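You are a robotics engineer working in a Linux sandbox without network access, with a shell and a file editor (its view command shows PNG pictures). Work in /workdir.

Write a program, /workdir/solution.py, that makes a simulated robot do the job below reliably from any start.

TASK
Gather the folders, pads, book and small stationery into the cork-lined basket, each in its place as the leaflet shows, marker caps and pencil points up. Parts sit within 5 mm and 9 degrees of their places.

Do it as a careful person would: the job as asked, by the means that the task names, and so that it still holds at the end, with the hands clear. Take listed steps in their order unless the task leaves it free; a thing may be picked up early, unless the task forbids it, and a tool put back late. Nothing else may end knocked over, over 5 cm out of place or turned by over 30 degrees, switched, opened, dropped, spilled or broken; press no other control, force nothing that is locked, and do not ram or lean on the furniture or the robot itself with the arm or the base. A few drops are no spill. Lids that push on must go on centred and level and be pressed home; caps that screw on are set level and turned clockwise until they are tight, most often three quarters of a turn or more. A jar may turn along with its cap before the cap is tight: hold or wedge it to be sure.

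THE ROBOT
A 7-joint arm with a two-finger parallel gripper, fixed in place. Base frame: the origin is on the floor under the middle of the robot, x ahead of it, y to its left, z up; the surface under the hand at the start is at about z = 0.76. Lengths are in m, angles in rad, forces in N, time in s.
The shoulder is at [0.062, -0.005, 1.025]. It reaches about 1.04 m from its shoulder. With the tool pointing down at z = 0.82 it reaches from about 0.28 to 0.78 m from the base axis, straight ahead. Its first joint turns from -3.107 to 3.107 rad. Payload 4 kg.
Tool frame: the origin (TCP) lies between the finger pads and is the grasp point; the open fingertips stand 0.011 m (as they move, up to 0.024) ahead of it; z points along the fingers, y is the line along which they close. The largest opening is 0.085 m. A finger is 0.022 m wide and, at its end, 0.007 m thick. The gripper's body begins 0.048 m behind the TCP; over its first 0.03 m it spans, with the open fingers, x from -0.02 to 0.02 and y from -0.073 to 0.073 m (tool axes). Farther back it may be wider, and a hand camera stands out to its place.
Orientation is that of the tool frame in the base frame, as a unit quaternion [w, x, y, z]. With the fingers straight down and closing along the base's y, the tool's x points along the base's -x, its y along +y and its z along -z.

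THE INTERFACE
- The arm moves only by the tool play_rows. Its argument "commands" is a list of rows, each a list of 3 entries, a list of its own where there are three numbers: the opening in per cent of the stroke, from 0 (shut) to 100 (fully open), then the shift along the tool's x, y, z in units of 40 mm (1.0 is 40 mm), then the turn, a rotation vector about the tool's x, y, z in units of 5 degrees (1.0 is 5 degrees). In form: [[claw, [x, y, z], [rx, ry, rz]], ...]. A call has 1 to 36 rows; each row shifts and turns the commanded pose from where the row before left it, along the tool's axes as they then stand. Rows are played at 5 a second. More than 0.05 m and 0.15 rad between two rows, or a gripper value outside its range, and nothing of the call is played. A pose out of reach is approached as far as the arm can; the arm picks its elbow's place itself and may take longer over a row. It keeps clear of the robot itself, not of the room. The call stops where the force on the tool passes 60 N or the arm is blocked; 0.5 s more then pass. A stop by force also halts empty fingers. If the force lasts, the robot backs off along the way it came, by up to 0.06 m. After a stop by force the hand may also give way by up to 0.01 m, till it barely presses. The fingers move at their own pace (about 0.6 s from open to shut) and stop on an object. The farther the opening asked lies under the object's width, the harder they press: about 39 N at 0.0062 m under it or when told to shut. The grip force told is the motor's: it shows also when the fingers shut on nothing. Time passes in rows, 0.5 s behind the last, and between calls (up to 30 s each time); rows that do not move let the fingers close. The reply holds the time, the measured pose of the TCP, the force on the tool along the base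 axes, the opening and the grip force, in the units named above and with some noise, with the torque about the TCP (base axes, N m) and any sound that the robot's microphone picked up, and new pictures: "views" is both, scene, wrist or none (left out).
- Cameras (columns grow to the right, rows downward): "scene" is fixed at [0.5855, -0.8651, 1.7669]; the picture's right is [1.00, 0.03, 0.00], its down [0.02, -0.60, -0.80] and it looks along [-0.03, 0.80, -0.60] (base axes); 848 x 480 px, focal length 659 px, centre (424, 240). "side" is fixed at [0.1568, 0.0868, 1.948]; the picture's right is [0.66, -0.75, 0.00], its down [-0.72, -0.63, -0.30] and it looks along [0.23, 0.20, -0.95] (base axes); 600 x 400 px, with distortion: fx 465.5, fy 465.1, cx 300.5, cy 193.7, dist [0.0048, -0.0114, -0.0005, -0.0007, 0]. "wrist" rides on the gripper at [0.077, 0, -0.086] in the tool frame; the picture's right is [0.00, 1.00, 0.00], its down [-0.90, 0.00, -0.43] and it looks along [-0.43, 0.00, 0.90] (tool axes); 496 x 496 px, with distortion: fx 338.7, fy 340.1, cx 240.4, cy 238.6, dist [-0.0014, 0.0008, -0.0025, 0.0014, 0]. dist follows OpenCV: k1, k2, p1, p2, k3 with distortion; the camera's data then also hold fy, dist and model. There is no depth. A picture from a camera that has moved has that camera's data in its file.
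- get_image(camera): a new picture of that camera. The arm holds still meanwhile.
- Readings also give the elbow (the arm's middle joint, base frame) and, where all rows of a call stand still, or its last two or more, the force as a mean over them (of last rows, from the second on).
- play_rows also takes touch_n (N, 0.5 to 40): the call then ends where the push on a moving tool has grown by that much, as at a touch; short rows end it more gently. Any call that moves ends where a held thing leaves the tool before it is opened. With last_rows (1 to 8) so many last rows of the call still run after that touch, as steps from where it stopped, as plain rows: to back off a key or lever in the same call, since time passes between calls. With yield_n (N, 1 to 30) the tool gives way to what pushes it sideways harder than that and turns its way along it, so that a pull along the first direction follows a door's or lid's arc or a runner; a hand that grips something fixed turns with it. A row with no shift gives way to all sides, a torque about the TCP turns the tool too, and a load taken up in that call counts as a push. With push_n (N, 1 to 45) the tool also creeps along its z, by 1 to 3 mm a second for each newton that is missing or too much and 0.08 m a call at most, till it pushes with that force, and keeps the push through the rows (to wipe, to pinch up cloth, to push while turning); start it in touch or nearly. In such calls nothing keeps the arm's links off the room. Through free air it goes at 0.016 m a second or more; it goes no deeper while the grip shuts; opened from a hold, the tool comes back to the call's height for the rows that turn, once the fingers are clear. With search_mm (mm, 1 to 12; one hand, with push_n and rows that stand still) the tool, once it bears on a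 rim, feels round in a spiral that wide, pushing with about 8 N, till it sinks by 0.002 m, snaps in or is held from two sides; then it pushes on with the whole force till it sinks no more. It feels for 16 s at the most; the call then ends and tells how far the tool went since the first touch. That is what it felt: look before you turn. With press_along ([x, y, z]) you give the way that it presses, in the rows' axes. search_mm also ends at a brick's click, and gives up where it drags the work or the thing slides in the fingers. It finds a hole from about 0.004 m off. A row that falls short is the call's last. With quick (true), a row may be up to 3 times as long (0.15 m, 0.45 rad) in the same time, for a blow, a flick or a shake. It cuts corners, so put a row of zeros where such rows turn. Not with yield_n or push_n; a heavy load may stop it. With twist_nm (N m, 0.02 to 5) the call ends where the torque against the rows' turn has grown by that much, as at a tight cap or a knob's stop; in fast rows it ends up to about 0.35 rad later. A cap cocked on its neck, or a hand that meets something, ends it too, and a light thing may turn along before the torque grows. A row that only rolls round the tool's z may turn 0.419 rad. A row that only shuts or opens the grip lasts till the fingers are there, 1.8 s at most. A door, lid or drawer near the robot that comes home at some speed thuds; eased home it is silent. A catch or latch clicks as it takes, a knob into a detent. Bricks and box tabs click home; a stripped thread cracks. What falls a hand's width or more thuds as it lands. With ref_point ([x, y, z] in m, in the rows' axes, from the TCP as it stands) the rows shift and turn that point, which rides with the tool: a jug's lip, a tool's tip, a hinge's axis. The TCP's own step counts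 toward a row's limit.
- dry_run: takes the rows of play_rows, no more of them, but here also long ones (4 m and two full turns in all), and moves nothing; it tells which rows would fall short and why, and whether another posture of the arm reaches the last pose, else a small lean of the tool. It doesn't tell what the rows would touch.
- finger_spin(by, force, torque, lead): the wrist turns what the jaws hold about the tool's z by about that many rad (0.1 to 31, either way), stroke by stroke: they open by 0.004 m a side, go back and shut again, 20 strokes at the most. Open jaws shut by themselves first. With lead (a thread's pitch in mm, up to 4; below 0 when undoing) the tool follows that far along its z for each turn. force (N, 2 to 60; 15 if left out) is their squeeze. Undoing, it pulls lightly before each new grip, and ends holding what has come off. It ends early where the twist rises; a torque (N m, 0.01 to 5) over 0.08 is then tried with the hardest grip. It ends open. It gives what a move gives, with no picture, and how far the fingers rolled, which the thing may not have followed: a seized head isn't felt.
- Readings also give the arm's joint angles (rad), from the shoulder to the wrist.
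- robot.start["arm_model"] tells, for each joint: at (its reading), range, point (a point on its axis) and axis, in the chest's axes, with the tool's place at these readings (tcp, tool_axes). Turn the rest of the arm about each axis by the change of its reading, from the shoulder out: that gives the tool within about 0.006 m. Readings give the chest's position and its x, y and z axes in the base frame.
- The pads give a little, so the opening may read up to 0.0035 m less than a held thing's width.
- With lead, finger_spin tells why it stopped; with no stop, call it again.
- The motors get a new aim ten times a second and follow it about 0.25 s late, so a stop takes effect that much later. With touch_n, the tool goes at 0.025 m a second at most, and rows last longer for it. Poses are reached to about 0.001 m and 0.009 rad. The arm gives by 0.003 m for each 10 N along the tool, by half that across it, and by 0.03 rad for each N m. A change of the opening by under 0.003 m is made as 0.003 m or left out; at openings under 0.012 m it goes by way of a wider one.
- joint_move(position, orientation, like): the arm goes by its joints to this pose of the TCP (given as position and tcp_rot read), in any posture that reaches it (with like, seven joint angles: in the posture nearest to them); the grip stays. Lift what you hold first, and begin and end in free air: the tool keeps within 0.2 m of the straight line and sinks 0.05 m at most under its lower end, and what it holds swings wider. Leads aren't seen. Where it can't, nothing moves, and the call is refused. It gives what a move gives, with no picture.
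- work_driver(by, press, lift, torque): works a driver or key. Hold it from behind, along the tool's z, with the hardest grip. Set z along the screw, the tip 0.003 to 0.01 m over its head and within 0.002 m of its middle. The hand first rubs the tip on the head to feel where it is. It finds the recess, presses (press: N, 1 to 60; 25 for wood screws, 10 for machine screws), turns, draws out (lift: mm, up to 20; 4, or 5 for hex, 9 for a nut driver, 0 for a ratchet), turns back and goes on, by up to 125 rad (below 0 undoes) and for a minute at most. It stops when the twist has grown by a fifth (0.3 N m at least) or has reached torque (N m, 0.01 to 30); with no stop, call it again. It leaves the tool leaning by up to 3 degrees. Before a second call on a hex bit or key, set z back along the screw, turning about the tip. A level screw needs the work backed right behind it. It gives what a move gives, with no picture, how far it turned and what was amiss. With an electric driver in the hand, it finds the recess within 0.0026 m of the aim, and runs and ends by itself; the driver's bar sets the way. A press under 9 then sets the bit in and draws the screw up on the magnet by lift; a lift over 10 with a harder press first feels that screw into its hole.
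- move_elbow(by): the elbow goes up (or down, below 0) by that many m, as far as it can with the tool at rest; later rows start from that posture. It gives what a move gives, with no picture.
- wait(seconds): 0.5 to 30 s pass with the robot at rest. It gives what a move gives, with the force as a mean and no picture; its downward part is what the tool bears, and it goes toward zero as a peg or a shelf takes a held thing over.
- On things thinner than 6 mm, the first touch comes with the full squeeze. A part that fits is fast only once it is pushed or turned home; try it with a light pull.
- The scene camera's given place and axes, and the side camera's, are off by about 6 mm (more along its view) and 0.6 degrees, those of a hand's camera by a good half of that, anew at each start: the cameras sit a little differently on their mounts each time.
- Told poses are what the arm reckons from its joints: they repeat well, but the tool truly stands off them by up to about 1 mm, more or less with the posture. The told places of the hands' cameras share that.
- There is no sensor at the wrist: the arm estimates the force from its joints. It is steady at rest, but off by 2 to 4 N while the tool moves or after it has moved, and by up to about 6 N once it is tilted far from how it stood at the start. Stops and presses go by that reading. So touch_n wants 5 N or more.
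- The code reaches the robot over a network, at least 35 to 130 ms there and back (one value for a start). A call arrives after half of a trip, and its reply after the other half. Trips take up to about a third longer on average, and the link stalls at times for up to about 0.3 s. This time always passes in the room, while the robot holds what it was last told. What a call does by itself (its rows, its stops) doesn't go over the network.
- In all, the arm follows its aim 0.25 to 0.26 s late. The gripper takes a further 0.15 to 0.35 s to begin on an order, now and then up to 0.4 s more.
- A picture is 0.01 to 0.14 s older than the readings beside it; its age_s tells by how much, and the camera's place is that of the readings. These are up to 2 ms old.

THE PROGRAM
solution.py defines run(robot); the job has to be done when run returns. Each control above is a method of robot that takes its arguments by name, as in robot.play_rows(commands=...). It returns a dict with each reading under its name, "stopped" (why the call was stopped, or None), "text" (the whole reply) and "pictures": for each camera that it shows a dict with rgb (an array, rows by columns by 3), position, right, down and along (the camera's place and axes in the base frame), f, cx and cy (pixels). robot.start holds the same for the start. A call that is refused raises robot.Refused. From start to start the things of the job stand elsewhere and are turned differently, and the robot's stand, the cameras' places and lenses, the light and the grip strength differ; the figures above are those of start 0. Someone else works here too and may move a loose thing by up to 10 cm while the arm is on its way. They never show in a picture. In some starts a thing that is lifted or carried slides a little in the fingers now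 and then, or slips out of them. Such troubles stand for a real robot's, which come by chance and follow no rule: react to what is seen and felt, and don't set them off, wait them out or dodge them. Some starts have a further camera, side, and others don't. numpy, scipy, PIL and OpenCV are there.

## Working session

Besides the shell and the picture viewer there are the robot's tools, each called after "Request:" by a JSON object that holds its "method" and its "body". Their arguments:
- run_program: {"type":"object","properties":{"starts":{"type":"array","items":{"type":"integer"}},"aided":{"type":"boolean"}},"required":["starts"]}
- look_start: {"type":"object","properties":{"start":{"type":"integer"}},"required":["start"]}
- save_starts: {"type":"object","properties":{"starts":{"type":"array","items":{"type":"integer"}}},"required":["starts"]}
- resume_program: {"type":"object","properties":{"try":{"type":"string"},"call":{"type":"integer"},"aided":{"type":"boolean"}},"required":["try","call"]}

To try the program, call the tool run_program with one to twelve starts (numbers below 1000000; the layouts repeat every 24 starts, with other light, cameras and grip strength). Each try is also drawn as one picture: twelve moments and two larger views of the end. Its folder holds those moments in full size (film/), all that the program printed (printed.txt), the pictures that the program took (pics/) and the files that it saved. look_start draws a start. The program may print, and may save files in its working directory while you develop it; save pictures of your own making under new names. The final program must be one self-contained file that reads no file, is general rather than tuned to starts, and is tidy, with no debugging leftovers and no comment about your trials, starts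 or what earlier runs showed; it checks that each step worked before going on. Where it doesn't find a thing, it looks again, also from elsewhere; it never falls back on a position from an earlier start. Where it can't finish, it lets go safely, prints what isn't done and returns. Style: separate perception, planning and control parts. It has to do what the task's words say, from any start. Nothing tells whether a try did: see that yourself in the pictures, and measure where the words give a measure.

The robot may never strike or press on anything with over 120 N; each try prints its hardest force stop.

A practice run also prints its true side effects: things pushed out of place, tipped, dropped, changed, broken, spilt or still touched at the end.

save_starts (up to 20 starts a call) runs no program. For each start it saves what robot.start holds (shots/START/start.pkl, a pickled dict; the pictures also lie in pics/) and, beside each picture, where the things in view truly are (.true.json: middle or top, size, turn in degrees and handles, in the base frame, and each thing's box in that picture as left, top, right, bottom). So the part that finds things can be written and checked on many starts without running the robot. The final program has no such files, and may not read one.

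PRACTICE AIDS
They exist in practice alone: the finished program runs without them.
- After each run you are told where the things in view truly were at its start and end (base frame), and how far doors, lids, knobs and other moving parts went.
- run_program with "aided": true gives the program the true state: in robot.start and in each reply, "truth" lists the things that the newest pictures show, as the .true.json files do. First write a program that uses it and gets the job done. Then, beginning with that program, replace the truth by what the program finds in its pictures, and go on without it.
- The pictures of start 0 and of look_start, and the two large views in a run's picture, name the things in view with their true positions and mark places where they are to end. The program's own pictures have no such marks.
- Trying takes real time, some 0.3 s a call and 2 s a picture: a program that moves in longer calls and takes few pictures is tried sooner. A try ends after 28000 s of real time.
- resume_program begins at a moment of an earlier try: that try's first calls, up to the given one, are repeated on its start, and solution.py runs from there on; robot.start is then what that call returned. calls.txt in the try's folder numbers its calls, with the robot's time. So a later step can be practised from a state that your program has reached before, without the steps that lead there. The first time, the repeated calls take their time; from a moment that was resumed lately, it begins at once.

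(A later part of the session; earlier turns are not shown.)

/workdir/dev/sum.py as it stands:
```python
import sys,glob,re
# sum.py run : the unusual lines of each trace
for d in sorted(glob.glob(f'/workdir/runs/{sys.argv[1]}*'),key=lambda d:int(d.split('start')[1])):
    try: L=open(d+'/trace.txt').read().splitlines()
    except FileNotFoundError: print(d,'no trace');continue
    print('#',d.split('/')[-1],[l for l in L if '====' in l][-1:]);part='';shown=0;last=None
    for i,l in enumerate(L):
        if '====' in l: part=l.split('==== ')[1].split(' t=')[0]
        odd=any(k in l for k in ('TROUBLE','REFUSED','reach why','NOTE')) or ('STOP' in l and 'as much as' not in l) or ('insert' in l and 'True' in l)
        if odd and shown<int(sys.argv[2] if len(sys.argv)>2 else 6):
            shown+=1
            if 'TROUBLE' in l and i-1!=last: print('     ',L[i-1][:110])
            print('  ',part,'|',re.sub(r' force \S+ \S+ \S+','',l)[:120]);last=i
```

Request:
{"method": "run_program", "body": {"starts": [48,49,50,51,52,53,54,55,56,57,58,59], "aided": true}}

```text
start 48: the program ran to its end; ended at 1349 s after 570 calls; force stops 0; side effects: none; picture: runs/015_start48/film.png
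truly, at the start (base frame, m): manila folder middle [0.132, 0.612, 0.878], turned 41.0 degrees; payroll folder middle [0.105, 0.644, 0.878], turned 41.0 degrees; steno pad middle [0.222, 0.63, 0.872], turned 41.0 degrees; steno pad middle [0.129, 0.493, 0.872], turned 41.0 degrees; spiral notebook middle [0.25, 0.598, 0.862], turned 41.0 degrees; spiral notebook middle [0.101, 0.525, 0.862], turned 41.0 degrees; paperback book middle [0.262, 0.553, 0.852], turned 41.0 degrees; battery pack middle [0.148, 0.455, 0.82], turned 41.0 degrees; pencil middle [0.667, 0.14, 0.779], turned -44.0 degrees; pencil middle [0.725, 0.085, 0.779], turned -44.0 degrees; flip chart marker middle [0.696, 0.112, 0.783], turned -44.0 degrees; flip chart marker middle [0.754, 0.056, 0.783], turned -44.0 degrees; flip chart marker middle [0.639, 0.168, 0.783], turned -44.0 degrees; stapler middle [0.348, 0.142, 0.774], turned -173.0 degrees; stapler middle [0.164, 0.324, 0.774], turned 23.0 degrees; wall charger middle [0.431, 0.102, 0.79], turned 33.0 degrees
truly, at the end (base frame, m): manila folder middle [0.519, 0.406, 0.88], turned -45.0 degrees; payroll folder middle [0.501, 0.387, 0.88], turned -45.0 degrees; steno pad middle [0.425, 0.426, 0.875], turned -45.0 degrees; steno pad middle [0.538, 0.312, 0.875], turned -45.0 degrees; spiral notebook middle [0.404, 0.408, 0.865], turned -45.0 degrees; spiral notebook middle [0.521, 0.292, 0.865], turned -45.0 degrees; paperback book middle [0.372, 0.394, 0.86], turned -45.0 degrees; battery pack middle [0.45, 0.32, 0.843], turned -46.0 degrees; pencil middle [0.509, 0.259, 0.86], turned -15.0 degrees; pencil middle [0.538, 0.229, 0.86], turned -30.0 degrees; flip chart marker middle [0.462, 0.252, 0.846], turned -81.0 degrees;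 flip chart marker middle [0.487, 0.227, 0.846], turned 6.0 degrees; flip chart marker middle [0.513, 0.201, 0.846], turned 15.0 degrees; stapler middle [0.332, 0.371, 0.821], turned -45.0 degrees; stapler middle [0.403, 0.303, 0.821], turned -45.0 degrees; wall charger middle [0.284, 0.36, 0.83], turned 135.0 degrees

start 49: the program ran to its end; ended at 1263 s after 538 calls; force stops 0; side effects: none; picture: runs/015_start49/film.png
truly, at the start (base frame, m): manila folder middle [0.528, 0.376, 0.878], turned -23.0 degrees; payroll folder middle [0.545, 0.415, 0.878], turned -23.0 degrees; steno pad middle [0.584, 0.303, 0.872], turned -23.0 degrees; steno pad middle [0.421, 0.326, 0.872], turned -23.0 degrees; spiral notebook middle [0.568, 0.264, 0.862], turned -23.0 degrees; spiral notebook middle [0.437, 0.365, 0.862], turned -23.0 degrees; paperback book middle [0.533, 0.234, 0.852], turned -23.0 degrees; battery pack middle [0.395, 0.292, 0.82], turned -23.0 degrees; pencil middle [0.491, -0.322, 0.779], turned -76.0 degrees; pencil middle [0.511, -0.4, 0.779], turned -76.0 degrees; flip chart marker middle [0.501, -0.362, 0.783], turned -76.0 degrees; flip chart marker middle [0.521, -0.439, 0.783], turned -76.0 degrees; flip chart marker middle [0.481, -0.284, 0.783], turned -76.0 degrees; stapler middle [0.302, -0.144, 0.774], turned -148.0 degrees; stapler middle [0.328, 0.042, 0.774], turned -102.0 degrees; wall charger middle [0.285, -0.283, 0.79], turned 24.0 degrees
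truly, at the end (base frame, m): manila folder middle [0.602, -0.03, 0.88], turned -90.0 degrees; payroll folder middle [0.578, -0.031, 0.88], turned -90.0 degrees; steno pad middle [0.554, 0.05, 0.875], turned -90.0 degrees; steno pad middle [0.553, -0.113, 0.875], turned -90.0 degrees; spiral notebook middle [0.524, 0.048, 0.865], turned -90.0 degrees; spiral notebook middle [0.526, -0.111, 0.865], turned -90.0 degrees; paperback book middle [0.494, 0.068, 0.86], turned -91.0 degrees; battery pack middle [0.491, -0.042, 0.843], turned -90.0 degrees; pencil middle [0.493, -0.128, 0.86], turned -27.0 degrees; pencil middle [0.491, -0.168, 0.86], turned -27.0 degrees; flip chart marker middle [0.455, -0.099, 0.846], turned -15.0 degrees; flip chart marker middle [0.453, -0.136, 0.846], turned -15.0 degrees; flip chart marker middle [0.454, -0.173, 0.846], turned -15.0 degrees; stapler middle [0.447, 0.078, 0.821], turned -90.0 degrees; stapler middle [0.448, -0.021, 0.821], turned -90.0 degrees; wall charger middle [0.406, 0.103, 0.83], turned 90.0 degrees

start 50: the program ran to its end; ended at 1510 s after 630 calls; force stops 0; side effects: none; picture: runs/015_start50/film.png
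truly, at the start (base frame, m): manila folder middle [0.164, 0.581, 0.878], turned 53.0 degrees; payroll folder middle [0.131, 0.607, 0.878], turned 53.0 degrees; steno pad middle [0.249, 0.617, 0.872], turned 53.0 degrees; steno pad middle [0.185, 0.464, 0.872], turned 53.0 degrees; spiral notebook middle [0.282, 0.591, 0.862], turned 53.0 degrees; spiral notebook middle [0.152, 0.49, 0.862], turned 53.0 degrees; paperback book middle [0.303, 0.55, 0.852], turned 53.0 degrees; battery pack middle [0.212, 0.431, 0.82], turned 53.0 degrees; pencil middle [0.672, 0.127, 0.779], turned -46.0 degrees; pencil middle [0.728, 0.07, 0.779], turned -46.0 degrees; flip chart marker middle [0.7, 0.098, 0.783], turned -46.0 degrees; flip chart marker middle [0.756, 0.041, 0.783], turned -46.0 degrees; flip chart marker middle [0.644, 0.155, 0.783], turned -46.0 degrees; stapler middle [0.396, 0.098, 0.774], turned 158.0 degrees; stapler middle [0.249, 0.249, 0.774], turned -106.0 degrees; wall charger middle [0.79, -0.027, 0.79], turned -13.0 degrees
truly, at the end (base frame, m): manila folder middle [0.517, 0.408, 0.88], turned -45.0 degrees; payroll folder middle [0.501, 0.387, 0.88], turned -45.0 degrees; steno pad middle [0.425, 0.428, 0.875], turned -45.0 degrees; steno pad middle [0.54, 0.314, 0.875], turned -45.0 degrees; spiral notebook middle [0.405, 0.408, 0.865], turned -45.0 degrees; spiral notebook middle [0.518, 0.296, 0.865], turned -45.0 degrees; paperback book middle [0.371, 0.395, 0.86], turned -45.0 degrees; battery pack middle [0.45, 0.319, 0.843], turned -47.0 degrees; pencil middle [0.508, 0.256, 0.86], turned -19.0 degrees; pencil middle [0.538, 0.228, 0.86], turned -32.0 degrees; flip chart marker middle [0.461, 0.251, 0.846], turned -82.0 degrees;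 flip chart marker middle [0.486, 0.226, 0.846], turned 3.0 degrees; flip chart marker middle [0.514, 0.199, 0.846], turned 28.0 degrees; stapler middle [0.332, 0.372, 0.821], turned -45.0 degrees; stapler middle [0.403, 0.303, 0.821], turned -46.0 degrees; wall charger middle [0.283, 0.361, 0.83], turned -45.0 degrees

start 51: the program ran to its end; ended at 1326 s after 539 calls; force stops 0; side effects: none; picture: runs/015_start51/film.png
truly, at the start (base frame, m): manila folder middle [0.269, 0.634, 0.878], turned 53.0 degrees; payroll folder middle [0.235, 0.659, 0.878], turned 53.0 degrees; steno pad middle [0.353, 0.671, 0.872], turned 53.0 degrees; steno pad middle [0.291, 0.517, 0.872], turned 53.0 degrees; spiral notebook middle [0.387, 0.645, 0.862], turned 53.0 degrees; spiral notebook middle [0.258, 0.542, 0.862], turned 53.0 degrees; paperback book middle [0.408, 0.605, 0.852], turned 53.0 degrees; battery pack middle [0.319, 0.484, 0.82], turned 53.0 degrees; pencil middle [0.7, 0.095, 0.779], turned -42.0 degrees; pencil middle [0.76, 0.042, 0.779], turned -42.0 degrees; flip chart marker middle [0.731, 0.068, 0.783], turned -42.0 degrees; flip chart marker middle [0.79, 0.014, 0.783], turned -42.0 degrees; flip chart marker middle [0.671, 0.121, 0.783], turned -42.0 degrees; stapler middle [0.442, 0.061, 0.774], turned 65.0 degrees; stapler middle [0.341, 0.205, 0.774], turned -32.0 degrees; wall charger middle [0.698, -0.163, 0.79], turned 3.0 degrees
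truly, at the end (base frame, m): manila folder middle [0.555, 0.369, 0.88], turned -45.0 degrees; payroll folder middle [0.537, 0.351, 0.88], turned -45.0 degrees; steno pad middle [0.462, 0.391, 0.875], turned -45.0 degrees; steno pad middle [0.572, 0.279, 0.875], turned -45.0 degrees; spiral notebook middle [0.443, 0.37, 0.865], turned -45.0 degrees; spiral notebook middle [0.556, 0.257, 0.865], turned -45.0 degrees; paperback book middle [0.408, 0.36, 0.86], turned -45.0 degrees; battery pack middle [0.484, 0.285, 0.843], turned -47.0 degrees; pencil middle [0.546, 0.224, 0.86], turned -14.0 degrees; pencil middle [0.573, 0.195, 0.86], turned -14.0 degrees; flip chart marker middle [0.497, 0.217, 0.846], turned 35.0 degrees; flip chart marker middle [0.522, 0.191, 0.846], turned -19.0 degrees; flip chart marker middle [0.549, 0.164, 0.846], turned 15.0 degrees; stapler middle [0.367, 0.336, 0.821], turned -45.0 degrees; stapler middle [0.438, 0.268, 0.821], turned -45.0 degrees; wall charger middle [0.319, 0.325, 0.83], turned -45.0 degrees

start 52: the program ran to its end; ended at 1565 s after 614 calls; force stops 0; side effects: none; picture: runs/015_start52/film.png
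truly, at the start (base frame, m): manila folder middle [0.51, 0.337, 0.878], turned -2.0 degrees; payroll folder middle [0.512, 0.379, 0.878], turned -2.0 degrees; steno pad middle [0.588, 0.288, 0.872], turned -2.0 degrees; steno pad middle [0.426, 0.253, 0.872], turned -2.0 degrees; spiral notebook middle [0.586, 0.246, 0.862], turned -2.0 degrees; spiral notebook middle [0.428, 0.295, 0.862], turned -2.0 degrees; paperback book middle [0.564, 0.205, 0.852], turned -2.0 degrees; battery pack middle [0.415, 0.212, 0.82], turned -2.0 degrees; pencil middle [0.514, -0.317, 0.779], turned -89.0 degrees; pencil middle [0.515, -0.397, 0.779], turned -89.0 degrees; flip chart marker middle [0.515, -0.358, 0.783], turned -89.0 degrees; flip chart marker middle [0.516, -0.438, 0.783], turned -89.0 degrees; flip chart marker middle [0.513, -0.278, 0.783], turned -89.0 degrees; stapler middle [0.306, -0.163, 0.774], turned -103.0 degrees; stapler middle [0.319, 0.089, 0.774], turned 43.0 degrees; wall charger middle [0.373, -0.273, 0.79], turned -58.0 degrees
truly, at the end (base frame, m): manila folder middle [0.603, -0.031, 0.88], turned -90.0 degrees; payroll folder middle [0.578, -0.029, 0.88], turned -90.0 degrees; steno pad middle [0.551, 0.052, 0.875], turned -90.0 degrees; steno pad middle [0.551, -0.112, 0.875], turned -90.0 degrees; spiral notebook middle [0.524, 0.051, 0.865], turned -90.0 degrees; spiral notebook middle [0.525, -0.109, 0.865], turned -90.0 degrees; paperback book middle [0.494, 0.067, 0.86], turned -90.0 degrees; battery pack middle [0.494, -0.041, 0.843], turned -90.0 degrees; pencil middle [0.491, -0.126, 0.86], turned -30.0 degrees; pencil middle [0.492, -0.169, 0.86], turned -32.0 degrees; flip chart marker middle [0.455, -0.096, 0.846], turned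 -15.0 degrees; flip chart marker middle [0.453, -0.135, 0.846], turned -14.0 degrees; flip chart marker middle [0.454, -0.171, 0.846], turned -17.0 degrees; stapler middle [0.447, 0.078, 0.821], turned -90.0 degrees; stapler middle [0.449, -0.02, 0.821], turned -90.0 degrees; wall charger middle [0.405, 0.106, 0.83], turned 90.0 degrees

start 53: the program ran to its end; ended at 1812 s after 726 calls; force stops 0; side effects: none; picture: runs/015_start53/film.png
truly, at the start (base frame, m): manila folder middle [0.511, 0.256, 0.878], turned -1.0 degrees; payroll folder middle [0.511, 0.298, 0.878], turned -1.0 degrees; steno pad middle [0.59, 0.209, 0.872], turned -1.0 degrees; steno pad middle [0.429, 0.169, 0.872], turned -1.0 degrees; spiral notebook middle [0.589, 0.167, 0.862], turned -1.0 degrees; spiral notebook middle [0.43, 0.211, 0.862], turned -1.0 degrees; paperback book middle [0.568, 0.125, 0.852], turned -1.0 degrees; battery pack middle [0.418, 0.128, 0.82], turned -1.0 degrees; pencil middle [0.535, -0.445, 0.779], turned -90.0 degrees; pencil middle [0.534, -0.525, 0.779], turned -90.0 degrees; flip chart marker middle [0.535, -0.486, 0.783], turned -90.0 degrees; flip chart marker middle [0.534, -0.566, 0.783], turned -90.0 degrees; flip chart marker middle [0.535, -0.406, 0.783], turned -90.0 degrees; stapler middle [0.308, -0.229, 0.774], turned -177.0 degrees; stapler middle [0.292, 0.071, 0.774], turned 80.0 degrees; wall charger middle [0.29, -0.505, 0.79], turned -43.0 degrees
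truly, at the end (base frame, m): manila folder middle [0.603, -0.13, 0.88], turned -90.0 degrees; payroll folder middle [0.578, -0.131, 0.88], turned -90.0 degrees; steno pad middle [0.552, -0.048, 0.875], turned -90.0 degrees; steno pad middle [0.551, -0.208, 0.875], turned -90.0 degrees; spiral notebook middle [0.527, -0.053, 0.865], turned -90.0 degrees; spiral notebook middle [0.526, -0.213, 0.865], turned -90.0 degrees; paperback book middle [0.494, -0.033, 0.86], turned -90.0 degrees; battery pack middle [0.494, -0.142, 0.843], turned -89.0 degrees; pencil middle [0.494, -0.228, 0.86], turned -76.0 degrees; pencil middle [0.492, -0.269, 0.86], turned -75.0 degrees; flip chart marker middle [0.454, -0.197, 0.846], turned -16.0 degrees; flip chart marker middle [0.454, -0.235, 0.846], turned -34.0 degrees; flip chart marker middle [0.454, -0.271, 0.846], turned -29.0 degrees; stapler middle [0.449, -0.02, 0.821], turned -90.0 degrees; stapler middle [0.449, -0.121, 0.821], turned -90.0 degrees; wall charger middle [0.405, 0.004, 0.83], turned 90.0 degrees

start 54: the program ran to its end; ended at 1606 s after 649 calls; force stops 0; side effects: none; picture: runs/015_start54/film.png
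truly, at the start (base frame, m): manila folder middle [0.215, 0.572, 0.878], turned 34.0 degrees; payroll folder middle [0.191, 0.607, 0.878], turned 34.0 degrees; steno pad middle [0.307, 0.579, 0.872], turned 34.0 degrees; steno pad middle [0.198, 0.454, 0.872], turned 34.0 degrees; spiral notebook middle [0.33, 0.544, 0.862], turned 34.0 degrees; spiral notebook middle [0.175, 0.489, 0.862], turned 34.0 degrees; paperback book middle [0.337, 0.499, 0.852], turned 34.0 degrees; battery pack middle [0.213, 0.414, 0.82], turned 34.0 degrees; pencil middle [0.667, 0.103, 0.779], turned -48.0 degrees; pencil middle [0.721, 0.044, 0.779], turned -48.0 degrees; flip chart marker middle [0.694, 0.073, 0.783], turned -48.0 degrees; flip chart marker middle [0.748, 0.014, 0.783], turned -48.0 degrees; flip chart marker middle [0.64, 0.132, 0.783], turned -48.0 degrees; stapler middle [0.467, 0.054, 0.774], turned -16.0 degrees; stapler middle [0.278, 0.233, 0.774], turned -132.0 degrees; wall charger middle [0.629, -0.111, 0.79], turned -74.0 degrees
truly, at the end (base frame, m): manila folder middle [0.557, 0.371, 0.881], turned -45.0 degrees; payroll folder middle [0.537, 0.352, 0.88], turned -45.0 degrees; steno pad middle [0.464, 0.39, 0.875], turned -45.0 degrees; steno pad middle [0.572, 0.278, 0.875], turned -45.0 degrees; spiral notebook middle [0.443, 0.369, 0.865], turned -45.0 degrees; spiral notebook middle [0.554, 0.258, 0.865], turned -45.0 degrees; paperback book middle [0.407, 0.36, 0.86], turned -45.0 degrees; battery pack middle [0.485, 0.285, 0.843], turned -45.0 degrees; pencil middle [0.545, 0.222, 0.86], turned -2.0 degrees; pencil middle [0.573, 0.195, 0.86], turned -2.0 degrees; flip chart marker middle [0.496, 0.217, 0.846], turned 36.0 degrees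; flip chart marker middle [0.522, 0.191, 0.846], turned 49.0 degrees; flip chart marker middle [0.548, 0.166, 0.846], turned -17.0 degrees; stapler middle [0.366, 0.337, 0.821], turned -45.0 degrees; stapler middle [0.438, 0.268, 0.821], turned -45.0 degrees; wall charger middle [0.318, 0.326, 0.83], turned 135.0 degrees

start 55: the program ran to its end; ended at 541 s after 251 calls; force stops 0; side effects: none; picture: runs/015_start55/film.png
truly, at the start (base frame, m): manila folder middle [0.539, 0.407, 0.878], turned -14.0 degrees; payroll folder middle [0.549, 0.447, 0.878], turned -14.0 degrees; steno pad middle [0.606, 0.343, 0.872], turned -14.0 degrees; steno pad middle [0.44, 0.341, 0.872], turned -14.0 degrees; spiral notebook middle [0.596, 0.302, 0.862], turned -14.0 degrees; spiral notebook middle [0.45, 0.382, 0.862], turned -14.0 degrees; paperback book middle [0.566, 0.267, 0.852], turned -14.0 degrees; battery pack middle [0.421, 0.303, 0.82], turned -14.0 degrees; pencil middle [0.522, -0.272, 0.779], turned -90.0 degrees; pencil middle [0.522, -0.352, 0.779], turned -90.0 degrees; flip chart marker middle [0.522, -0.313, 0.783], turned -90.0 degrees; flip chart marker middle [0.522, -0.393, 0.783], turned -90.0 degrees; flip chart marker middle [0.522, -0.233, 0.783], turned -90.0 degrees; stapler middle [0.313, -0.112, 0.774], turned 122.0 degrees; stapler middle [0.313, 0.156, 0.774], turned -177.0 degrees; wall charger middle [0.386, -0.314, 0.79], turned 130.0 degrees
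truly, at the end (base frame, m): manila folder middle [0.602, 0.018, 0.88], turned -90.0 degrees; payroll folder middle [0.577, 0.018, 0.88], turned -90.0 degrees; steno pad middle [0.551, 0.097, 0.875], turned -90.0 degrees; steno pad middle [0.552, -0.061, 0.875], turned -90.0 degrees; spiral notebook middle [0.529, 0.097, 0.866], turned -90.0 degrees; spiral notebook middle [0.531, -0.063, 0.865], turned -90.0 degrees; paperback book middle [0.566, 0.267, 0.852], turned -14.0 degrees; battery pack middle [0.46, -0.026, 0.827], turned 96.0 degrees; pencil middle [0.522, -0.272, 0.779], turned -90.0 degrees; pencil middle [0.522, -0.352, 0.779], turned -90.0 degrees; flip chart marker middle [0.522, -0.313, 0.783], turned -90.0 degrees; flip chart marker middle [0.522, -0.393, 0.783], turned -90.0 degrees; flip chart marker middle [0.522, -0.233, 0.783], turned -90.0 degrees; stapler middle [0.313, -0.112, 0.774], turned 122.0 degrees; stapler middle [0.313, 0.156, 0.774], turned -177.0 degrees; wall charger middle [0.386, -0.314, 0.79], turned 130.0 degrees
Stopped: the arm fell short of its path.
Not done: the battery pack (there is no free way).
Not done: the book (its turn did not come).
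Not done: the left pencil (its turn did not come).
Not done: the right pencil (its turn did not come).
Not done: the red marker (its turn did not come).
Not done: the green marker (its turn did not come).
Not done: the blue marker (its turn did not come).
Not done: the yellow stapler (its turn did not come).
Not done: the red stapler (its turn did not come).
Not done: the teal charger (its turn did not come).
Not done: the grey charger (its turn did not come).
Not done: the glue stick (its turn did not come).
Not done: the pink cube (its turn did not come).
Not done: the staple box (its turn did not come).

start 56: the program ran to its end; ended at 1776 s after 702 calls; force stops 0; side effects: none; picture: runs/015_start56/film.png
truly, at the start (base frame, m): manila folder middle [0.21, 0.66, 0.878], turned 42.0 degrees; payroll folder middle [0.182, 0.691, 0.878], turned 42.0 degrees; steno pad middle [0.3, 0.68, 0.872], turned 42.0 degrees; steno pad middle [0.21, 0.541, 0.872], turned 42.0 degrees; spiral notebook middle [0.328, 0.649, 0.862], turned 42.0 degrees; spiral notebook middle [0.182, 0.572, 0.862], turned 42.0 degrees; paperback book middle [0.342, 0.605, 0.852], turned 42.0 degrees; battery pack middle [0.231, 0.503, 0.82], turned 42.0 degrees; pencil middle [0.672, 0.14, 0.779], turned -55.0 degrees; pencil middle [0.719, 0.075, 0.779], turned -55.0 degrees; flip chart marker middle [0.696, 0.106, 0.783], turned -55.0 degrees; flip chart marker middle [0.742, 0.041, 0.783], turned -55.0 degrees; flip chart marker middle [0.65, 0.172, 0.783], turned -55.0 degrees; stapler middle [0.445, 0.15, 0.774], turned 116.0 degrees; stapler middle [0.234, 0.34, 0.774], turned -92.0 degrees; wall charger middle [0.61, -0.045, 0.79], turned 151.0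 degrees
truly, at the end (base frame, m): manila folder middle [0.554, 0.442, 0.88], turned -45.0 degrees; payroll folder middle [0.535, 0.423, 0.88], turned -45.0 degrees; steno pad middle [0.461, 0.463, 0.875], turned -45.0 degrees; steno pad middle [0.574, 0.35, 0.875], turned -45.0 degrees; spiral notebook middle [0.443, 0.44, 0.865], turned -45.0 degrees; spiral notebook middle [0.556, 0.328, 0.865], turned -45.0 degrees; paperback book middle [0.408, 0.43, 0.86], turned -45.0 degrees; battery pack middle [0.485, 0.356, 0.843], turned -45.0 degrees; pencil middle [0.544, 0.294, 0.86], turned -13.0 degrees; pencil middle [0.571, 0.268, 0.861], turned -6.0 degrees; flip chart marker middle [0.496, 0.288, 0.846], turned -86.0 degrees; flip chart marker middle [0.523, 0.262, 0.846], turned -2.0 degrees; flip chart marker middle [0.549, 0.235, 0.846], turned 16.0 degrees; stapler middle [0.366, 0.408, 0.821], turned -45.0 degrees; stapler middle [0.438, 0.339, 0.821], turned -45.0 degrees; wall charger middle [0.319, 0.395, 0.83], turned 135.0 degrees

start 57: the program ran to its end; ended at 1600 s after 643 calls; force stops 0; side effects: none; picture: runs/015_start57/film.png
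truly, at the start (base frame, m): manila folder middle [0.169, 0.637, 0.878], turned 44.0 degrees; payroll folder middle [0.14, 0.667, 0.878], turned 44.0 degrees; steno pad middle [0.259, 0.659, 0.872], turned 44.0 degrees; steno pad middle [0.172, 0.518, 0.872], turned 44.0 degrees; spiral notebook middle [0.288, 0.629, 0.862], turned 44.0 degrees; spiral notebook middle [0.143, 0.549, 0.862], turned 44.0 degrees; paperback book middle [0.302, 0.585, 0.852], turned 44.0 degrees; battery pack middle [0.194, 0.481, 0.82], turned 44.0 degrees; pencil middle [0.669, 0.215, 0.779], turned -45.0 degrees; pencil middle [0.725, 0.159, 0.779], turned -45.0 degrees; flip chart marker middle [0.698, 0.186, 0.783], turned -45.0 degrees; flip chart marker middle [0.754, 0.13, 0.783], turned -45.0 degrees; flip chart marker middle [0.641, 0.243, 0.783], turned -45.0 degrees; stapler middle [0.543, 0.146, 0.774], turned 143.0 degrees; stapler middle [0.278, 0.322, 0.774], turned -67.0 degrees; wall charger middle [0.828, 0.093, 0.79], turned -179.0 degrees
truly, at the end (base frame, m): manila folder middle [0.519, 0.476, 0.88], turned -45.0 degrees; payroll folder middle [0.5, 0.459, 0.88], turned -45.0 degrees; steno pad middle [0.428, 0.495, 0.875], turned -45.0 degrees; steno pad middle [0.537, 0.384, 0.875], turned -45.0 degrees; spiral notebook middle [0.408, 0.475, 0.865], turned -45.0 degrees; spiral notebook middle [0.519, 0.367, 0.865], turned -45.0 degrees; paperback book middle [0.373, 0.466, 0.86], turned -45.0 degrees; battery pack middle [0.449, 0.39, 0.843], turned -46.0 degrees; pencil middle [0.51, 0.33, 0.86], turned 15.0 degrees; pencil middle [0.537, 0.303, 0.861], turned 11.0 degrees; flip chart marker middle [0.463, 0.322, 0.846], turned -75.0 degrees; flip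 chart marker middle [0.487, 0.297, 0.846], turned 49.0 degrees; flip chart marker middle [0.512, 0.272, 0.846], turned -91.0 degrees; stapler middle [0.332, 0.442, 0.821], turned -45.0 degrees; stapler middle [0.402, 0.374, 0.821], turned -45.0 degrees; wall charger middle [0.284, 0.431, 0.83], turned 135.0 degrees

start 58: the program ran to its end; ended at 1033 s after 145 calls; force stops 0; side effects: none; picture: runs/015_start58/film.png
truly, at the start (base frame, m): manila folder middle [0.589, 0.397, 0.878], turned -6.0 degrees; payroll folder middle [0.593, 0.438, 0.878], turned -6.0 degrees; steno pad middle [0.664, 0.343, 0.872], turned -6.0 degrees; steno pad middle [0.5, 0.318, 0.872], turned -6.0 degrees; spiral notebook middle [0.659, 0.301, 0.862], turned -6.0 degrees; spiral notebook middle [0.504, 0.36, 0.862], turned -6.0 degrees; paperback book middle [0.635, 0.262, 0.852], turned -6.0 degrees; battery pack middle [0.486, 0.277, 0.82], turned -6.0 degrees; pencil middle [0.497, -0.257, 0.779], turned -105.0 degrees; pencil middle [0.477, -0.335, 0.779], turned -105.0 degrees; flip chart marker middle [0.487, -0.297, 0.783], turned -105.0 degrees; flip chart marker middle [0.467, -0.374, 0.783], turned -105.0 degrees; flip chart marker middle [0.507, -0.219, 0.783], turned -105.0 degrees; stapler middle [0.346, -0.221, 0.774], turned 162.0 degrees; stapler middle [0.308, -0.04, 0.774], turned 158.0 degrees; wall charger middle [0.314, 0.236, 0.79], turned 156.0 degrees
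truly, at the end (base frame, m): manila folder middle [0.589, 0.397, 0.878], turned -6.0 degrees; payroll folder middle [0.593, 0.438, 0.878], turned -6.0 degrees; steno pad middle [0.664, 0.343, 0.872], turned -6.0 degrees; steno pad middle [0.5, 0.318, 0.872], turned -6.0 degrees; spiral notebook middle [0.659, 0.301, 0.862], turned -6.0 degrees; spiral notebook middle [0.504, 0.36, 0.862], turned -6.0 degrees; paperback book middle [0.635, 0.262, 0.852], turned -6.0 degrees; battery pack middle [0.486, 0.277, 0.82], turned -6.0 degrees; pencil middle [0.497, -0.257, 0.779], turned -105.0 degrees; pencil middle [0.477, -0.335, 0.779], turned -105.0 degrees; flip chart marker middle [0.487, -0.297, 0.783], turned -105.0 degrees; flip chart marker middle [0.507, -0.219, 0.783], turned -105.0 degrees; stapler middle [0.346, -0.221, 0.774], turned 162.0 degrees; stapler middle [0.308, -0.04, 0.774], turned 158.0 degrees; wall charger middle [0.314, 0.236, 0.79], turned 156.0 degrees; wall charger middle [0.301, 0.037, 0.79], turned -97.0 degrees
Not done: the manila folder (it was not found).
Not done: the payroll folder (it was not found).
Not done: the blue steno pad (it was not found).
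Not done: the yellow steno pad (it was not found).
Not done: the black notebook (it was not found).
Not done: the red notebook (it was not found).
Not done: the battery pack (it was not found).
Not done: the book (it was not found).
Not done: the left pencil (it was not found).
Not done: the right pencil (it was not found).
Not done: the red marker (it was not found).
Not done: the green marker (it was not found).
Not done: the blue marker (it was not found).
Not done: the yellow stapler (it was not found).
Not done: the red stapler (it was not found).
Not done: the teal charger (it was not found).
Not done: the grey charger (it was not found).
Not done: the glue stick (it was not found).
Not done: the pink cube (it was not found).
Not done: the staple box (it was not found).

start 59: the program ran to its end; ended at 1479 s after 589 calls; force stops 0; side effects: none; picture: runs/015_start59/film.png
truly, at the start (base frame, m): manila folder middle [0.52, 0.443, 0.878], turned -6.0 degrees; payroll folder middle [0.525, 0.485, 0.878], turned -6.0 degrees; steno pad middle [0.594, 0.389, 0.872], turned -6.0 degrees; steno pad middle [0.431, 0.365, 0.872], turned -6.0 degrees; spiral notebook middle [0.59, 0.347, 0.862], turned -6.0 degrees; spiral notebook middle [0.435, 0.407, 0.862], turned -6.0 degrees; paperback book middle [0.565, 0.308, 0.852], turned -6.0 degrees; battery pack middle [0.416, 0.325, 0.82], turned -6.0 degrees; pencil middle [0.527, -0.233, 0.779], turned -93.0 degrees; pencil middle [0.523, -0.313, 0.779], turned -93.0 degrees; flip chart marker middle [0.525, -0.274, 0.783], turned -93.0 degrees; flip chart marker middle [0.521, -0.354, 0.783], turned -93.0 degrees; flip chart marker middle [0.529, -0.194, 0.783], turned -93.0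 degrees; stapler middle [0.316, -0.017, 0.774], turned 110.0 degrees; stapler middle [0.305, 0.262, 0.774], turned -87.0 degrees; wall charger middle [0.37, -0.236, 0.79], turned 136.0 degrees
truly, at the end (base frame, m): manila folder middle [0.602, 0.071, 0.88], turned -90.0 degrees; payroll folder middle [0.579, 0.07, 0.88], turned -90.0 degrees; steno pad middle [0.55, 0.148, 0.875], turned -90.0 degrees; steno pad middle [0.553, -0.012, 0.875], turned -90.0 degrees; spiral notebook middle [0.525, 0.149, 0.865], turned -90.0 degrees; spiral notebook middle [0.526, -0.012, 0.865], turned -90.0 degrees; paperback book middle [0.494, 0.166, 0.86], turned -90.0 degrees; battery pack middle [0.494, 0.058, 0.843], turned -90.0 degrees; pencil middle [0.493, -0.029, 0.86], turned -30.0 degrees; pencil middle [0.492, -0.069, 0.86], turned -31.0 degrees; flip chart marker middle [0.455, 0.001, 0.846], turned -16.0 degrees; flip chart marker middle [0.454, -0.036, 0.846], turned -1.0 degrees; flip chart marker middle [0.456, -0.073, 0.846], turned -15.0 degrees; stapler middle [0.449, 0.176, 0.821], turned -88.0 degrees; stapler middle [0.449, 0.078, 0.821], turned -90.0 degrees; wall charger middle [0.405, 0.203, 0.83], turned -90.0 degrees
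```

```bash
cd /workdir; head -30 runs/015_start58/trace.txt | cut -c1-150; echo; awk '$1>=195' runs/015_start55/trace.txt | cut -c1-150; python3 dev/final.py 015 | cut -c1-200
```

```text
  14 calibrate sup 1.00 n 5105 mount 1.6 1.6 -3.9 -3.3 8.4 -2.0
  27 rack sup 0.58 n 687
  27 pen rest sup 0.87 n 689
  27 leaflet sup 0.69 n 262
  27 yellow stapler sup 0.90 n 62
  27 red stapler sup 0.72 n 143
  27 teal charger sup 0.78 n 42
  27 grey charger sup 0.87 n 56
  27 glue stick sup 0.48 n 112
  27 pink cube sup 0.91 n 88
  27 staple box sup 0.61 n 81
  31 leaflet sup 0.69 n 262
  36 leaflet sup 0.70 n 324
  39 leaflet sup 0.69 n 340
  45 leaflet sup 0.69 n 340
  45 leaflet sup 0.69 n 340
  45 leaflet sup 0.69 n 340
  45 ==== manila folder t=102 wall 106 cpu 12
  45 TROUBLE why there is no way to take it
  46 ==== manila folder t=102 wall 114 cpu 16
  46 TROUBLE why it was not found
  47 ==== payroll folder t=102 wall 117 cpu 17
  47 TROUBLE why there is no way to take it
  48 ==== payroll folder t=102 wall 125 cpu 21
  48 TROUBLE why it was not found
  49 ==== blue steno pad t=102 wall 129 cpu 22
  49 TROUBLE why there is no way to take it
  50 ==== blue steno pad t=102 wall 135 cpu 25
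  50 TROUBLE why it was not found
  51 ==== yellow steno pad t=102 wall 138 cpu 26

 195 NOTE out of reach
 196 REFUSED why it found no way there; nothing moved
 197 NOTE out of reach
 198 REFUSED why it found no way there; nothing moved
 199 NOTE out of reach
 199 TROUBLE why there is no free way
 200 ==== battery pack t=484 wall 494 cpu 23
 201 REFUSED why it found no way there; nothing moved
 202 NOTE out of reach
 203 REFUSED why it found no way there; nothing moved
 204 NOTE out of reach
 205 REFUSED why it found no way there; nothing moved
 206 NOTE out of reach
 207 REFUSED why it found no way there; nothing moved
 208 NOTE out of reach
 208 TROUBLE why there is no free way
 209 ==== battery pack t=490 wall 506 cpu 24
 210 REFUSED why it found no way there; nothing moved
 211 NOTE out of reach
 212 REFUSED why it found no way there; nothing moved
 213 NOTE out of reach
 214 REFUSED why it found no way there; nothing moved
 215 NOTE out of reach
 216 REFUSED why it found no way there; nothing moved
 217 NOTE out of reach
 217 TROUBLE why there is no free way
 218 ==== battery pack t=496 wall 518 cpu 24
 219 REFUSED why it found no way there; nothing moved
 220 NOTE out of reach
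 221 REFUSED why it found no way there; nothing moved
 222 NOTE out of reach
 223 REFUSED why it found no way there; nothing moved
 224 NOTE out of reach
 225 REFUSED why it found no way there; nothing moved
 226 NOTE out of reach
 226 TROUBLE why there is no free way
 227 ==== battery pack t=501 wall 528 cpu 24
 228 REFUSED why it found no way there; nothing moved
 229 NOTE out of reach
 230 REFUSED why it found no way there; nothing moved
 231 NOTE out of reach
 232 REFUSED why it found no way there; nothing moved
 233 NOTE out of reach
 234 REFUSED why it found no way there; nothing moved
 235 NOTE out of reach
 235 TROUBLE why there is no free way
 236 ==== battery pack t=507 wall 538 cpu 24
 237 REFUSED why it found no way there; nothing moved
 238 NOTE out of reach
 239 REFUSED why it found no way there; nothing moved
 240 NOTE out of reach
 241 REFUSED why it found no way there; nothing moved
 242 NOTE out of reach
 243 REFUSED why it found no way there; nothing moved
 244 NOTE out of reach
 244 TROUBLE why there is no free way
 249 STOP call play_rows why stopped in row 6: the force on the tool changed by as much as was aske force -3.0 0.5 -0.7
015_start48 20 grey charger (1 1 -3) t0
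015_start49 20 
015_start50 20 
015_start51 20 grey charger (1 1 -3) t0
015_start52 20 
015_start53 20 black notebook (4 0 -0) t0; red notebook (4 2 -0) t0
015_start54 20 manila folder (2 3 1) t2; yellow steno pad (3 2 0) t0
015_start55 6 manila folder (1 0 -5) t0; payroll folder (1 0 -5) t0; blue steno pad (0 1 -4) t0; yellow steno pad (2 0 -4) t0; black notebook (2 7 -5) t4; red notebook (2 5 -4) t2
015_start56 20 red notebook (4 -0 -1) t0; book (4 -0 -1) t0; right pencil (-3 0 -0) t2; grey charger (2 0 -3) t0
015_start57 20 yellow steno pad (4 1 1) t0; red notebook (4 -0 0) t0; right pencil (-2 2 1) t2
015_start58 0 
015_start59 20 grey charger (1 -0 -4) t0
```

```bash
cd /workdir; cat dev/src/b_robot.py; python3 dev/sum.py 015 14 | grep -v "58 " | cut -c1-130 | head -120
```

```text
# ======================================================================================
# The robot's shape and kinematics
# ======================================================================================

FULL_OPENING = 0.0853
CAMERA_MOUNT = pose((0.077, 0, -0.086), rot(Y * -25.46 * DEG) @ rot(Z * 90 * DEG))
TOOL_DOWN = np.diag([1.0, -1.0, -1.0])  # fingers down, the camera towards +x
MAST = [
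    Box.spanning((-0.092, -0.028), (0.128, 0.192), (0.7, 1.55), "mast"),
    Box.spanning((-0.13, 0.04), (0.06, 0.26), (1.52, 1.72), "head"),
]


def fingertip(opening):
    """How far the fingertips stand ahead of the TCP; they swing on links."""
    return np.sqrt(0.0575**2 - (opening / 2 - 0.0057) ** 2) - 0.033


def hand_boxes(opening):
    """The gripper, its cameras and the wrist, in the tool frame."""
    tip, half = fingertip(opening), opening / 2
    swing = np.arcsin(0.037 / 0.0575) - np.arcsin((half - 0.0057) / 0.0575) - 0.12
    boxes = []
    for side in (-1, 1):
        knuckle = np.array([0, side * (half + 0.0255), tip - 0.051])
        crank = np.array([0, side * (0.0306 + 0.0317 * np.cos(swing)), -0.0835 + 0.0317 * np.sin(swing)])
        root = np.array([0, side * (half + 0.0075), tip - 0.0445])
        boxes += [
            Box.spanning((-0.011, 0.011), (side * half, side * (half + 0.0075)), (tip - 0.038, tip), "pad"),
            Box.bar((0, side * (half + 0.005), tip - 0.024), root + Y * side * 0.002, 0.022, 0.01, "finger"),
            Box.bar((0, side * (half + 0.009), tip - 0.031), knuckle, 0.027, 0.011, "finger"),
            Box.bar(knuckle, crank, 0.027, 0.013, "finger"),
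            Box.bar((0, side * 0.0306, -0.0835), crank, 0.02, 0.014, "finger"),
            Box.bar((0, side * 0.0132, -0.0775), root, 0.039, 0.012, "finger"),
        ]
    return boxes + [
        Box.spanning((-0.031, 0.031), (-0.0425, 0.0425), (-0.11, -0.0635), "palm"),
        Box.spanning((-0.058, -0.03), (-0.021, 0.021), (-0.125, -0.075), "plug"),
        Box.spanning((0.062, 0.105), (-0.016, 0.016), (-0.122, -0.079), "camera"),
        Box.spanning((0.03, 0.07), (-0.008, 0.008), (-0.135, -0.098), "camera"),
        Box.spanning((0.03, 0.084), (-0.05, 0.05), (-0.175, -0.136), "camera"),
        Box.spanning((-0.04, 0.04), (-0.04, 0.04), (-0.22, -0.1), "wrist"),
        Box.spanning((-0.05, 0.05), (-0.05, 0.05), (-0.355, -0.22), "wrist"),
    ]


class Kinematics:
    """The arm as turns about its joints' axes."""

    LIMIT_MARGIN = 0.06
    LINK_RADIUS = 0.055
    MAST_MARGIN = 0.03
    STRAIGHTEST_ELBOW = 0.2
    HAND_LENGTH = 0.31

    def __init__(self, start):
        model = start["arm_model"]
        chest = pose(start["chest position"], np.array(start["chest axes"]).T)
        self.zero = np.array(model["at"])
        self.axes = unit(model["axis"]) @ chest[:3, :3].T
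        self.points = carry(chest, model["point"])
        self.tool = chest @ pose(model["tcp"], Rotation.from_matrix(np.array(model["tool_axes"]).T).as_matrix())
        self.low, self.high = (np.array(model["range"]) + [self.LIMIT_MARGIN, -self.LIMIT_MARGIN]).T
        self.low[3] = self.STRAIGHTEST_ELBOW
        self.shoulder = self.points[1]
        self.mast = Boxes(MAST)

    def chain(self, joints):
        """The tool's pose, and a point on each joint's axis with that axis."""
        rotation, shift = np.eye(3), np.zeros(3)
        points, axes = np.empty((7, 3)), np.empty((7, 3))
        for k, change in enumerate(joints - self.zero):
            points[k], axes[k] = rotation @ self.points[k] + shift, rotation @ self.axes[k]
            rotation = rotation @ rot(self.axes[k] * change)
            shift = points[k] - rotation @ self.points[k]
        return pose(shift, rotation) @ self.tool, points, axes

    def forward(self, joints):
        return self.chain(joints)[0]

    def _wrist(self, tool):
        return tool[:3, 3] - self.HAND_LENGTH * tool[:3, 2] - self.shoulder

    def stretch(self, tool):
        """How far the wrist is from the shoulder."""
        return np.linalg.norm(self._wrist(tool))

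    def posture(self, target):
        """Joint angles for a pose with the elbow up, or else swung a little aside; None if out of reach."""
        if not 0.2 < self.stretch(target) < 0.74:
            return None
        found = []
        for swivel in (0, 0.45, -0.45, 0.9, -0.9):
            joints = self._converge(target, self._first_guess(target, swivel), held=[2])
            if joints is not None:
                joints[6] = wrap(joints[6])
                found.append((self.strain(joints), tuple(joints)))
                if min(found)[0] < 0.5:
                    break
        return np.array(min(found)[1]) if found and np.isfinite(min(found)[0]) else None

    def strain(self, joints):
        """A cost that grows towards the joints' limits, the robot's mast, a low elbow and a straight wrist."""
        room = np.minimum(joints - self.low, self.high - joints) / 0.25
        room = np.r_[room, (self.clearance(joints, self.mast) - self.MAST_MARGIN) / 0.02]
        if room.min() < 0:
            return np.inf
        return np.sum(np.maximum(0, 1 - room)) * 3 + abs(joints[2]) + max(0, 1 - abs(joints[5]) / 0.2)

    def solve(self, target, seed):
        """Joint angles for a pose, with the least change from the seed, as rows give them; None if out of reach."""
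        joints = self._converge(target, np.array(seed, float))
        return joints if joints is not None and np.isfinite(self.strain(joints)) else None

    def _converge(self, target, joints, held=()):
        for _ in range(40):
            tool, points, axes = self.chain(joints)
            spin = cv2.Rodrigues(target[:3, :3] @ tool[:3, :3].T)[0].ravel()
            error = np.r_[target[:3, 3] - tool[:3, 3], 0.3 * spin]
            if np.abs(error).max() < 2e-4:
                return joints
            jacobian = np.vstack([np.cross(axes, tool[:3, 3] - points).T, 0.3 * axes.T])
            jacobian[:, list(held)] = 0
            step = jacobian.T @ np.linalg.solve(jacobian @ jacobian.T + 1e-4 * np.eye(6), error)
            joints = joints + step * min(1, 0.5 / np.abs(step).max())
        return None

    def _first_guess(self, target, swivel):
        """Puts the wrist in its place, then turns its three joints, the first of them as little as can be."""
        wrist = self._wrist(target)
        joints = np.array([np.arctan2(wrist[1], wrist[0]), 0.4, swivel, 1.5, 0, 0, 0])
        for _ in range(8):
            _, points, axes = self.chain(joints)
            jacobian = np.cross(axes, points[5] - points).T[:, [0, 1, 3]]
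            step = np.linalg.lstsq(jacobian, self.shoulder + wrist - points[5], rcond=1e-3)[0]
            joints[[0, 1, 3]] += np.clip(step, -0.5, 0.5)
        tool, _, axes = self.chain(joints)
        frame = np.array([np.cross(axes[5], axes[4]), axes[5], axes[4]]).T
        change = frame.T @ target[:3, :3] @ tool[:3, :3].T @ frame
        first, bend, last = Rotation.from_matrix(change).as_euler("ZYZ")
        if abs(first) > np.pi / 2:
            first, bend, last = wrap(first + np.pi), -bend, wrap(last + np.pi)
        joints[4:] = first, bend, last * np.sign(axes[6] @ axes[4])
        return joints

    def clearance(self, joints, obstacles):
        """The gap between obstacles and the links from the middle of the upper arm to the wrist."""
        shoulder, elbow, wrist = self.chain(joints)[1][[1, 3, 5]]
        links = np.vstack([np.linspace((shoulder + elbow) / 2, elbow, 5), np.linspace(elbow, wrist, 8)])
        return obstacles.distances(links).min() - self.LINK_RADIUS


# 015_start48 [' 568 ==== end t=1343 wall 1310 cpu 65']
       464 near sup 0.00 n 101 d -4.1 7.0 0.0 r -0.0 -0.0 -2.9
   pink cube |  465 TROUBLE why it is not where it was
   review |  527 NOTE nudge part left pencil met True at -0.4
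   review |  552 NOTE nudge part right pencil met True at -0.4
   battery pack |  176 insert aside 0.0 0.0 0.0 sunk 22.6 of 28.2 stopped True
   red marker |  276 insert aside 0.0 -0.0 0.0 sunk 33.3 of 38.2 stopped True
       378 near sup 0.04 n 116 d -1.1 -0.8 0.0 r 0.0 -0.0 0.9
   red stapler |  379 TROUBLE why it is not where it was
   pink cube |  480 STOP call play_rows why stopped in row 5: the held thing left the tool; the commanded pose is 
   pink cube |  480 TROUBLE why it slipped from the fingers
# 015_start50 [' 628 ==== end t=1504 wall 1415 cpu 72']
   blue steno pad |  115 NOTE nudge part blue steno pad met True at 1.6
   blue steno pad |  132 NOTE nudge part blue steno pad met True at 1.3
   battery pack |  222 insert aside 0.0 0.0 0.0 sunk 1.3 of 28.2 stopped True
   battery pack |  225 insert aside 1.4 1.4 0.0 sunk -1.7 of 28.2 stopped True
   battery pack |  228 insert aside -1.4 -1.4 0.0 sunk 27.2 of 28.2 stopped True
   blue marker |  389 NOTE basket doubted
   review |  579 NOTE nudge part left pencil met True at 0.9
   review |  596 NOTE nudge part left pencil met True at 0.8
   review |  612 NOTE nudge part left pencil met True at 0.6
# 015_start51 [' 537 ==== end t=1319 wall 1292 cpu 72']
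   payroll folder |   71 insert aside 0.0 0.0 0.0 sunk 39.4 of 48.2 stopped True
# 015_start52 [' 612 ==== end t=1560 wall 1437 cpu 71']
   payroll folder |   85 NOTE nudge part payroll folder met True at -0.2
   payroll folder |  101 NOTE nudge part payroll folder met True at 0.0
   black notebook |  185 NOTE nudge part blue steno pad met True at 0.2
   black notebook |  201 NOTE nudge part blue steno pad met True at 0.2
   black notebook |  217 NOTE nudge part blue steno pad met True at 0.2
       450 near sup 0.11 n 119 d -2.1 -0.6 0.0 r -0.0 -0.0 0.3
   red stapler |  451 TROUBLE why it is not where it was
   pink cube |  559 STOP call joint_move why the held thing left the tool; the commanded pose is now the measured o
   pink cube |  559 TROUBLE why it slipped from the fingers
# 015_start53 [' 723 ==== end t=1806 wall 1676 cpu 85']
   manila folder |   51 insert aside 0.0 0.0 0.0 sunk 37.2 of 48.2 stopped True
   black notebook |  190 NOTE nudge part black notebook met True at 0.5
   black notebook |  206 NOTE nudge part black notebook met True at 0.4
   teal charger |  481 insert aside 0.0 0.0 0.0 sunk -6.6 of 10.2 stopped True
   teal charger |  484 insert aside 0.0 -2.0 0.0 sunk -1.0 of 10.2 stopped True
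   teal charger |  487 insert aside -0.0 2.0 0.0 sunk -8.1 of 10.2 stopped True
   teal charger |  490 insert aside 1.5 0.0 0.0 sunk -7.1 of 10.2 stopped True
   teal charger |  493 insert aside -1.5 -0.0 0.0 sunk -6.9 of 10.2 stopped True
   teal charger |  496 insert aside 0.0 -4.5 0.0 sunk -1.1 of 10.2 stopped True
   teal charger |  499 insert aside -0.0 4.5 0.0 sunk -8.6 of 10.2 stopped True
   teal charger |  500 TROUBLE why it does not go into its pocket
       509 STOP call play_rows why stopped in row 5: the force on the tool changed by as much as was aske force 0.9 
   teal charger |  510 TROUBLE why the way down was not free
       519 STOP call play_rows why stopped in row 4: the force on the tool changed by as much as was aske force 0.5 
   teal charger |  520 TROUBLE why the way down was not free
# 015_start54 [' 647 ==== end t=1599 wall 1513 cpu 70']
   payroll folder |   92 NOTE nudge part manila folder met True at 0.9
   payroll folder |  108 NOTE nudge part manila folder met False at 0.4
   payroll folder |  123 NOTE nudge part manila folder met False at 0.7
   payroll folder |  138 NOTE nudge part manila folder met True at 0.4
   payroll folder |  142 TROUBLE why it does not stay upright
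   black notebook |  221 NOTE nudge part black notebook met True at 1.5
   review |  602 NOTE nudge part left pencil met False at -4.5
   review |  617 NOTE nudge part left pencil met True at 0.1
# 015_start55 [' 236 ==== battery pack t=507 wall 538 cpu 24']
   battery pack |  188 REFUSED why it found no way there; nothing moved
   battery pack |  190 REFUSED why it found no way there; nothing moved
   battery pack |  191 NOTE out of reach
   battery pack |  192 REFUSED why it found no way there; nothing moved
   battery pack |  194 REFUSED why it found no way there; nothing moved
   battery pack |  195 NOTE out of reach
   battery pack |  196 REFUSED why it found no way there; nothing moved
   battery pack |  197 NOTE out of reach
   battery pack |  198 REFUSED why it found no way there; nothing moved
   battery pack |  199 NOTE out of reach
   battery pack |  199 TROUBLE why there is no free way
   battery pack |  201 REFUSED why it found no way there; nothing moved
   battery pack |  202 NOTE out of reach
   battery pack |  203 REFUSED why it found no way there; nothing moved
# 015_start56 [' 699 ==== end t=1769 wall 1629 cpu 77']
    |   18 REFUSED why it found no way there; nothing moved
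   yellow steno pad |  124 NOTE nudge part yellow steno pad met False at -0.6
   red notebook |  199 NOTE nudge part red notebook met False at -0.8
   red notebook |  216 NOTE nudge part red notebook met False at -0.8
   red notebook |  232 NOTE nudge part red notebook met True at -0.3
   red notebook |  249 NOTE nudge part red notebook met True at -0.3
   red notebook |  253 TROUBLE why it does not stay upright
   review |  603 NOTE nudge part left pencil met False at -1.1
   review |  619 NOTE nudge part left pencil met False at -1.4
   review |  635 NOTE nudge part left pencil met True at -1.1
   review |  660 NOTE nudge part right pencil met False at -4.2
   review |  676 NOTE nudge part right pencil met False at -2.0
# 015_start57 [' 640 ==== end t=1593 wall 1570 cpu 96']
    |   17 REFUSED why it found no way there; nothing moved
   blue steno pad |   96 insert aside 0.0 0.0 0.0 sunk 32.4 of 42.2 stopped True
   black notebook |  154 NOTE nudge part blue steno pad met True at 1.5
   black notebook |  170 NOTE nudge part blue steno pad met True at 0.9
   black notebook |  186 NOTE nudge part blue steno pad met True at 1.3
   blue marker |  384 STOP call play_rows why stopped in row 8: the held thing left the tool; the commanded pose is 
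   blue marker |  384 TROUBLE why it slipped from the fingers
   blue marker |  401 NOTE reach beyond 3.7
   review |  602 NOTE nudge part right pencil met True at -0.6
   review |  618 NOTE nudge part right pencil met True at 0.4
        45 ==== manila folder t=102 wall 106 cpu 12
   manila folder |   45 TROUBLE why there is no way to take it
        46 ==== manila folder t=102 wall 114 cpu 16
   manila folder |   46 TROUBLE why it was not found
        47 ==== payroll folder t=102 wall 117 cpu 17
   payroll folder |   47 TROUBLE why there is no way to take it
        48 ==== payroll folder t=102 wall 125 cpu 21
   payroll folder |   48 TROUBLE why it was not found
        49 ==== blue steno pad t=102 wall 129 cpu 22
   blue steno pad |   49 TROUBLE why there is no way to take it
        50 ==== blue steno pad t=102 wall 135 cpu 25
   blue steno pad |   50 TROUBLE why it was not found
        51 ==== yellow steno pad t=102 wall 138 cpu 26
   yellow steno pad |   51 TROUBLE why there is no way to take it
        52 ==== yellow steno pad t=102 wall 145 cpu 30
   yellow steno pad |   52 TROUBLE why it was not found
        53 ==== black notebook t=102 wall 148 cpu 31
   black notebook |   53 TROUBLE why there is no way to take it
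        54 ==== black notebook t=102 wall 154 cpu 34
   black notebook |   54 TROUBLE why it was not found
        55 ==== red notebook t=102 wall 156 cpu 35
   red notebook |   55 TROUBLE why there is no way to take it
        56 ==== red notebook t=102 wall 160 cpu 36
```

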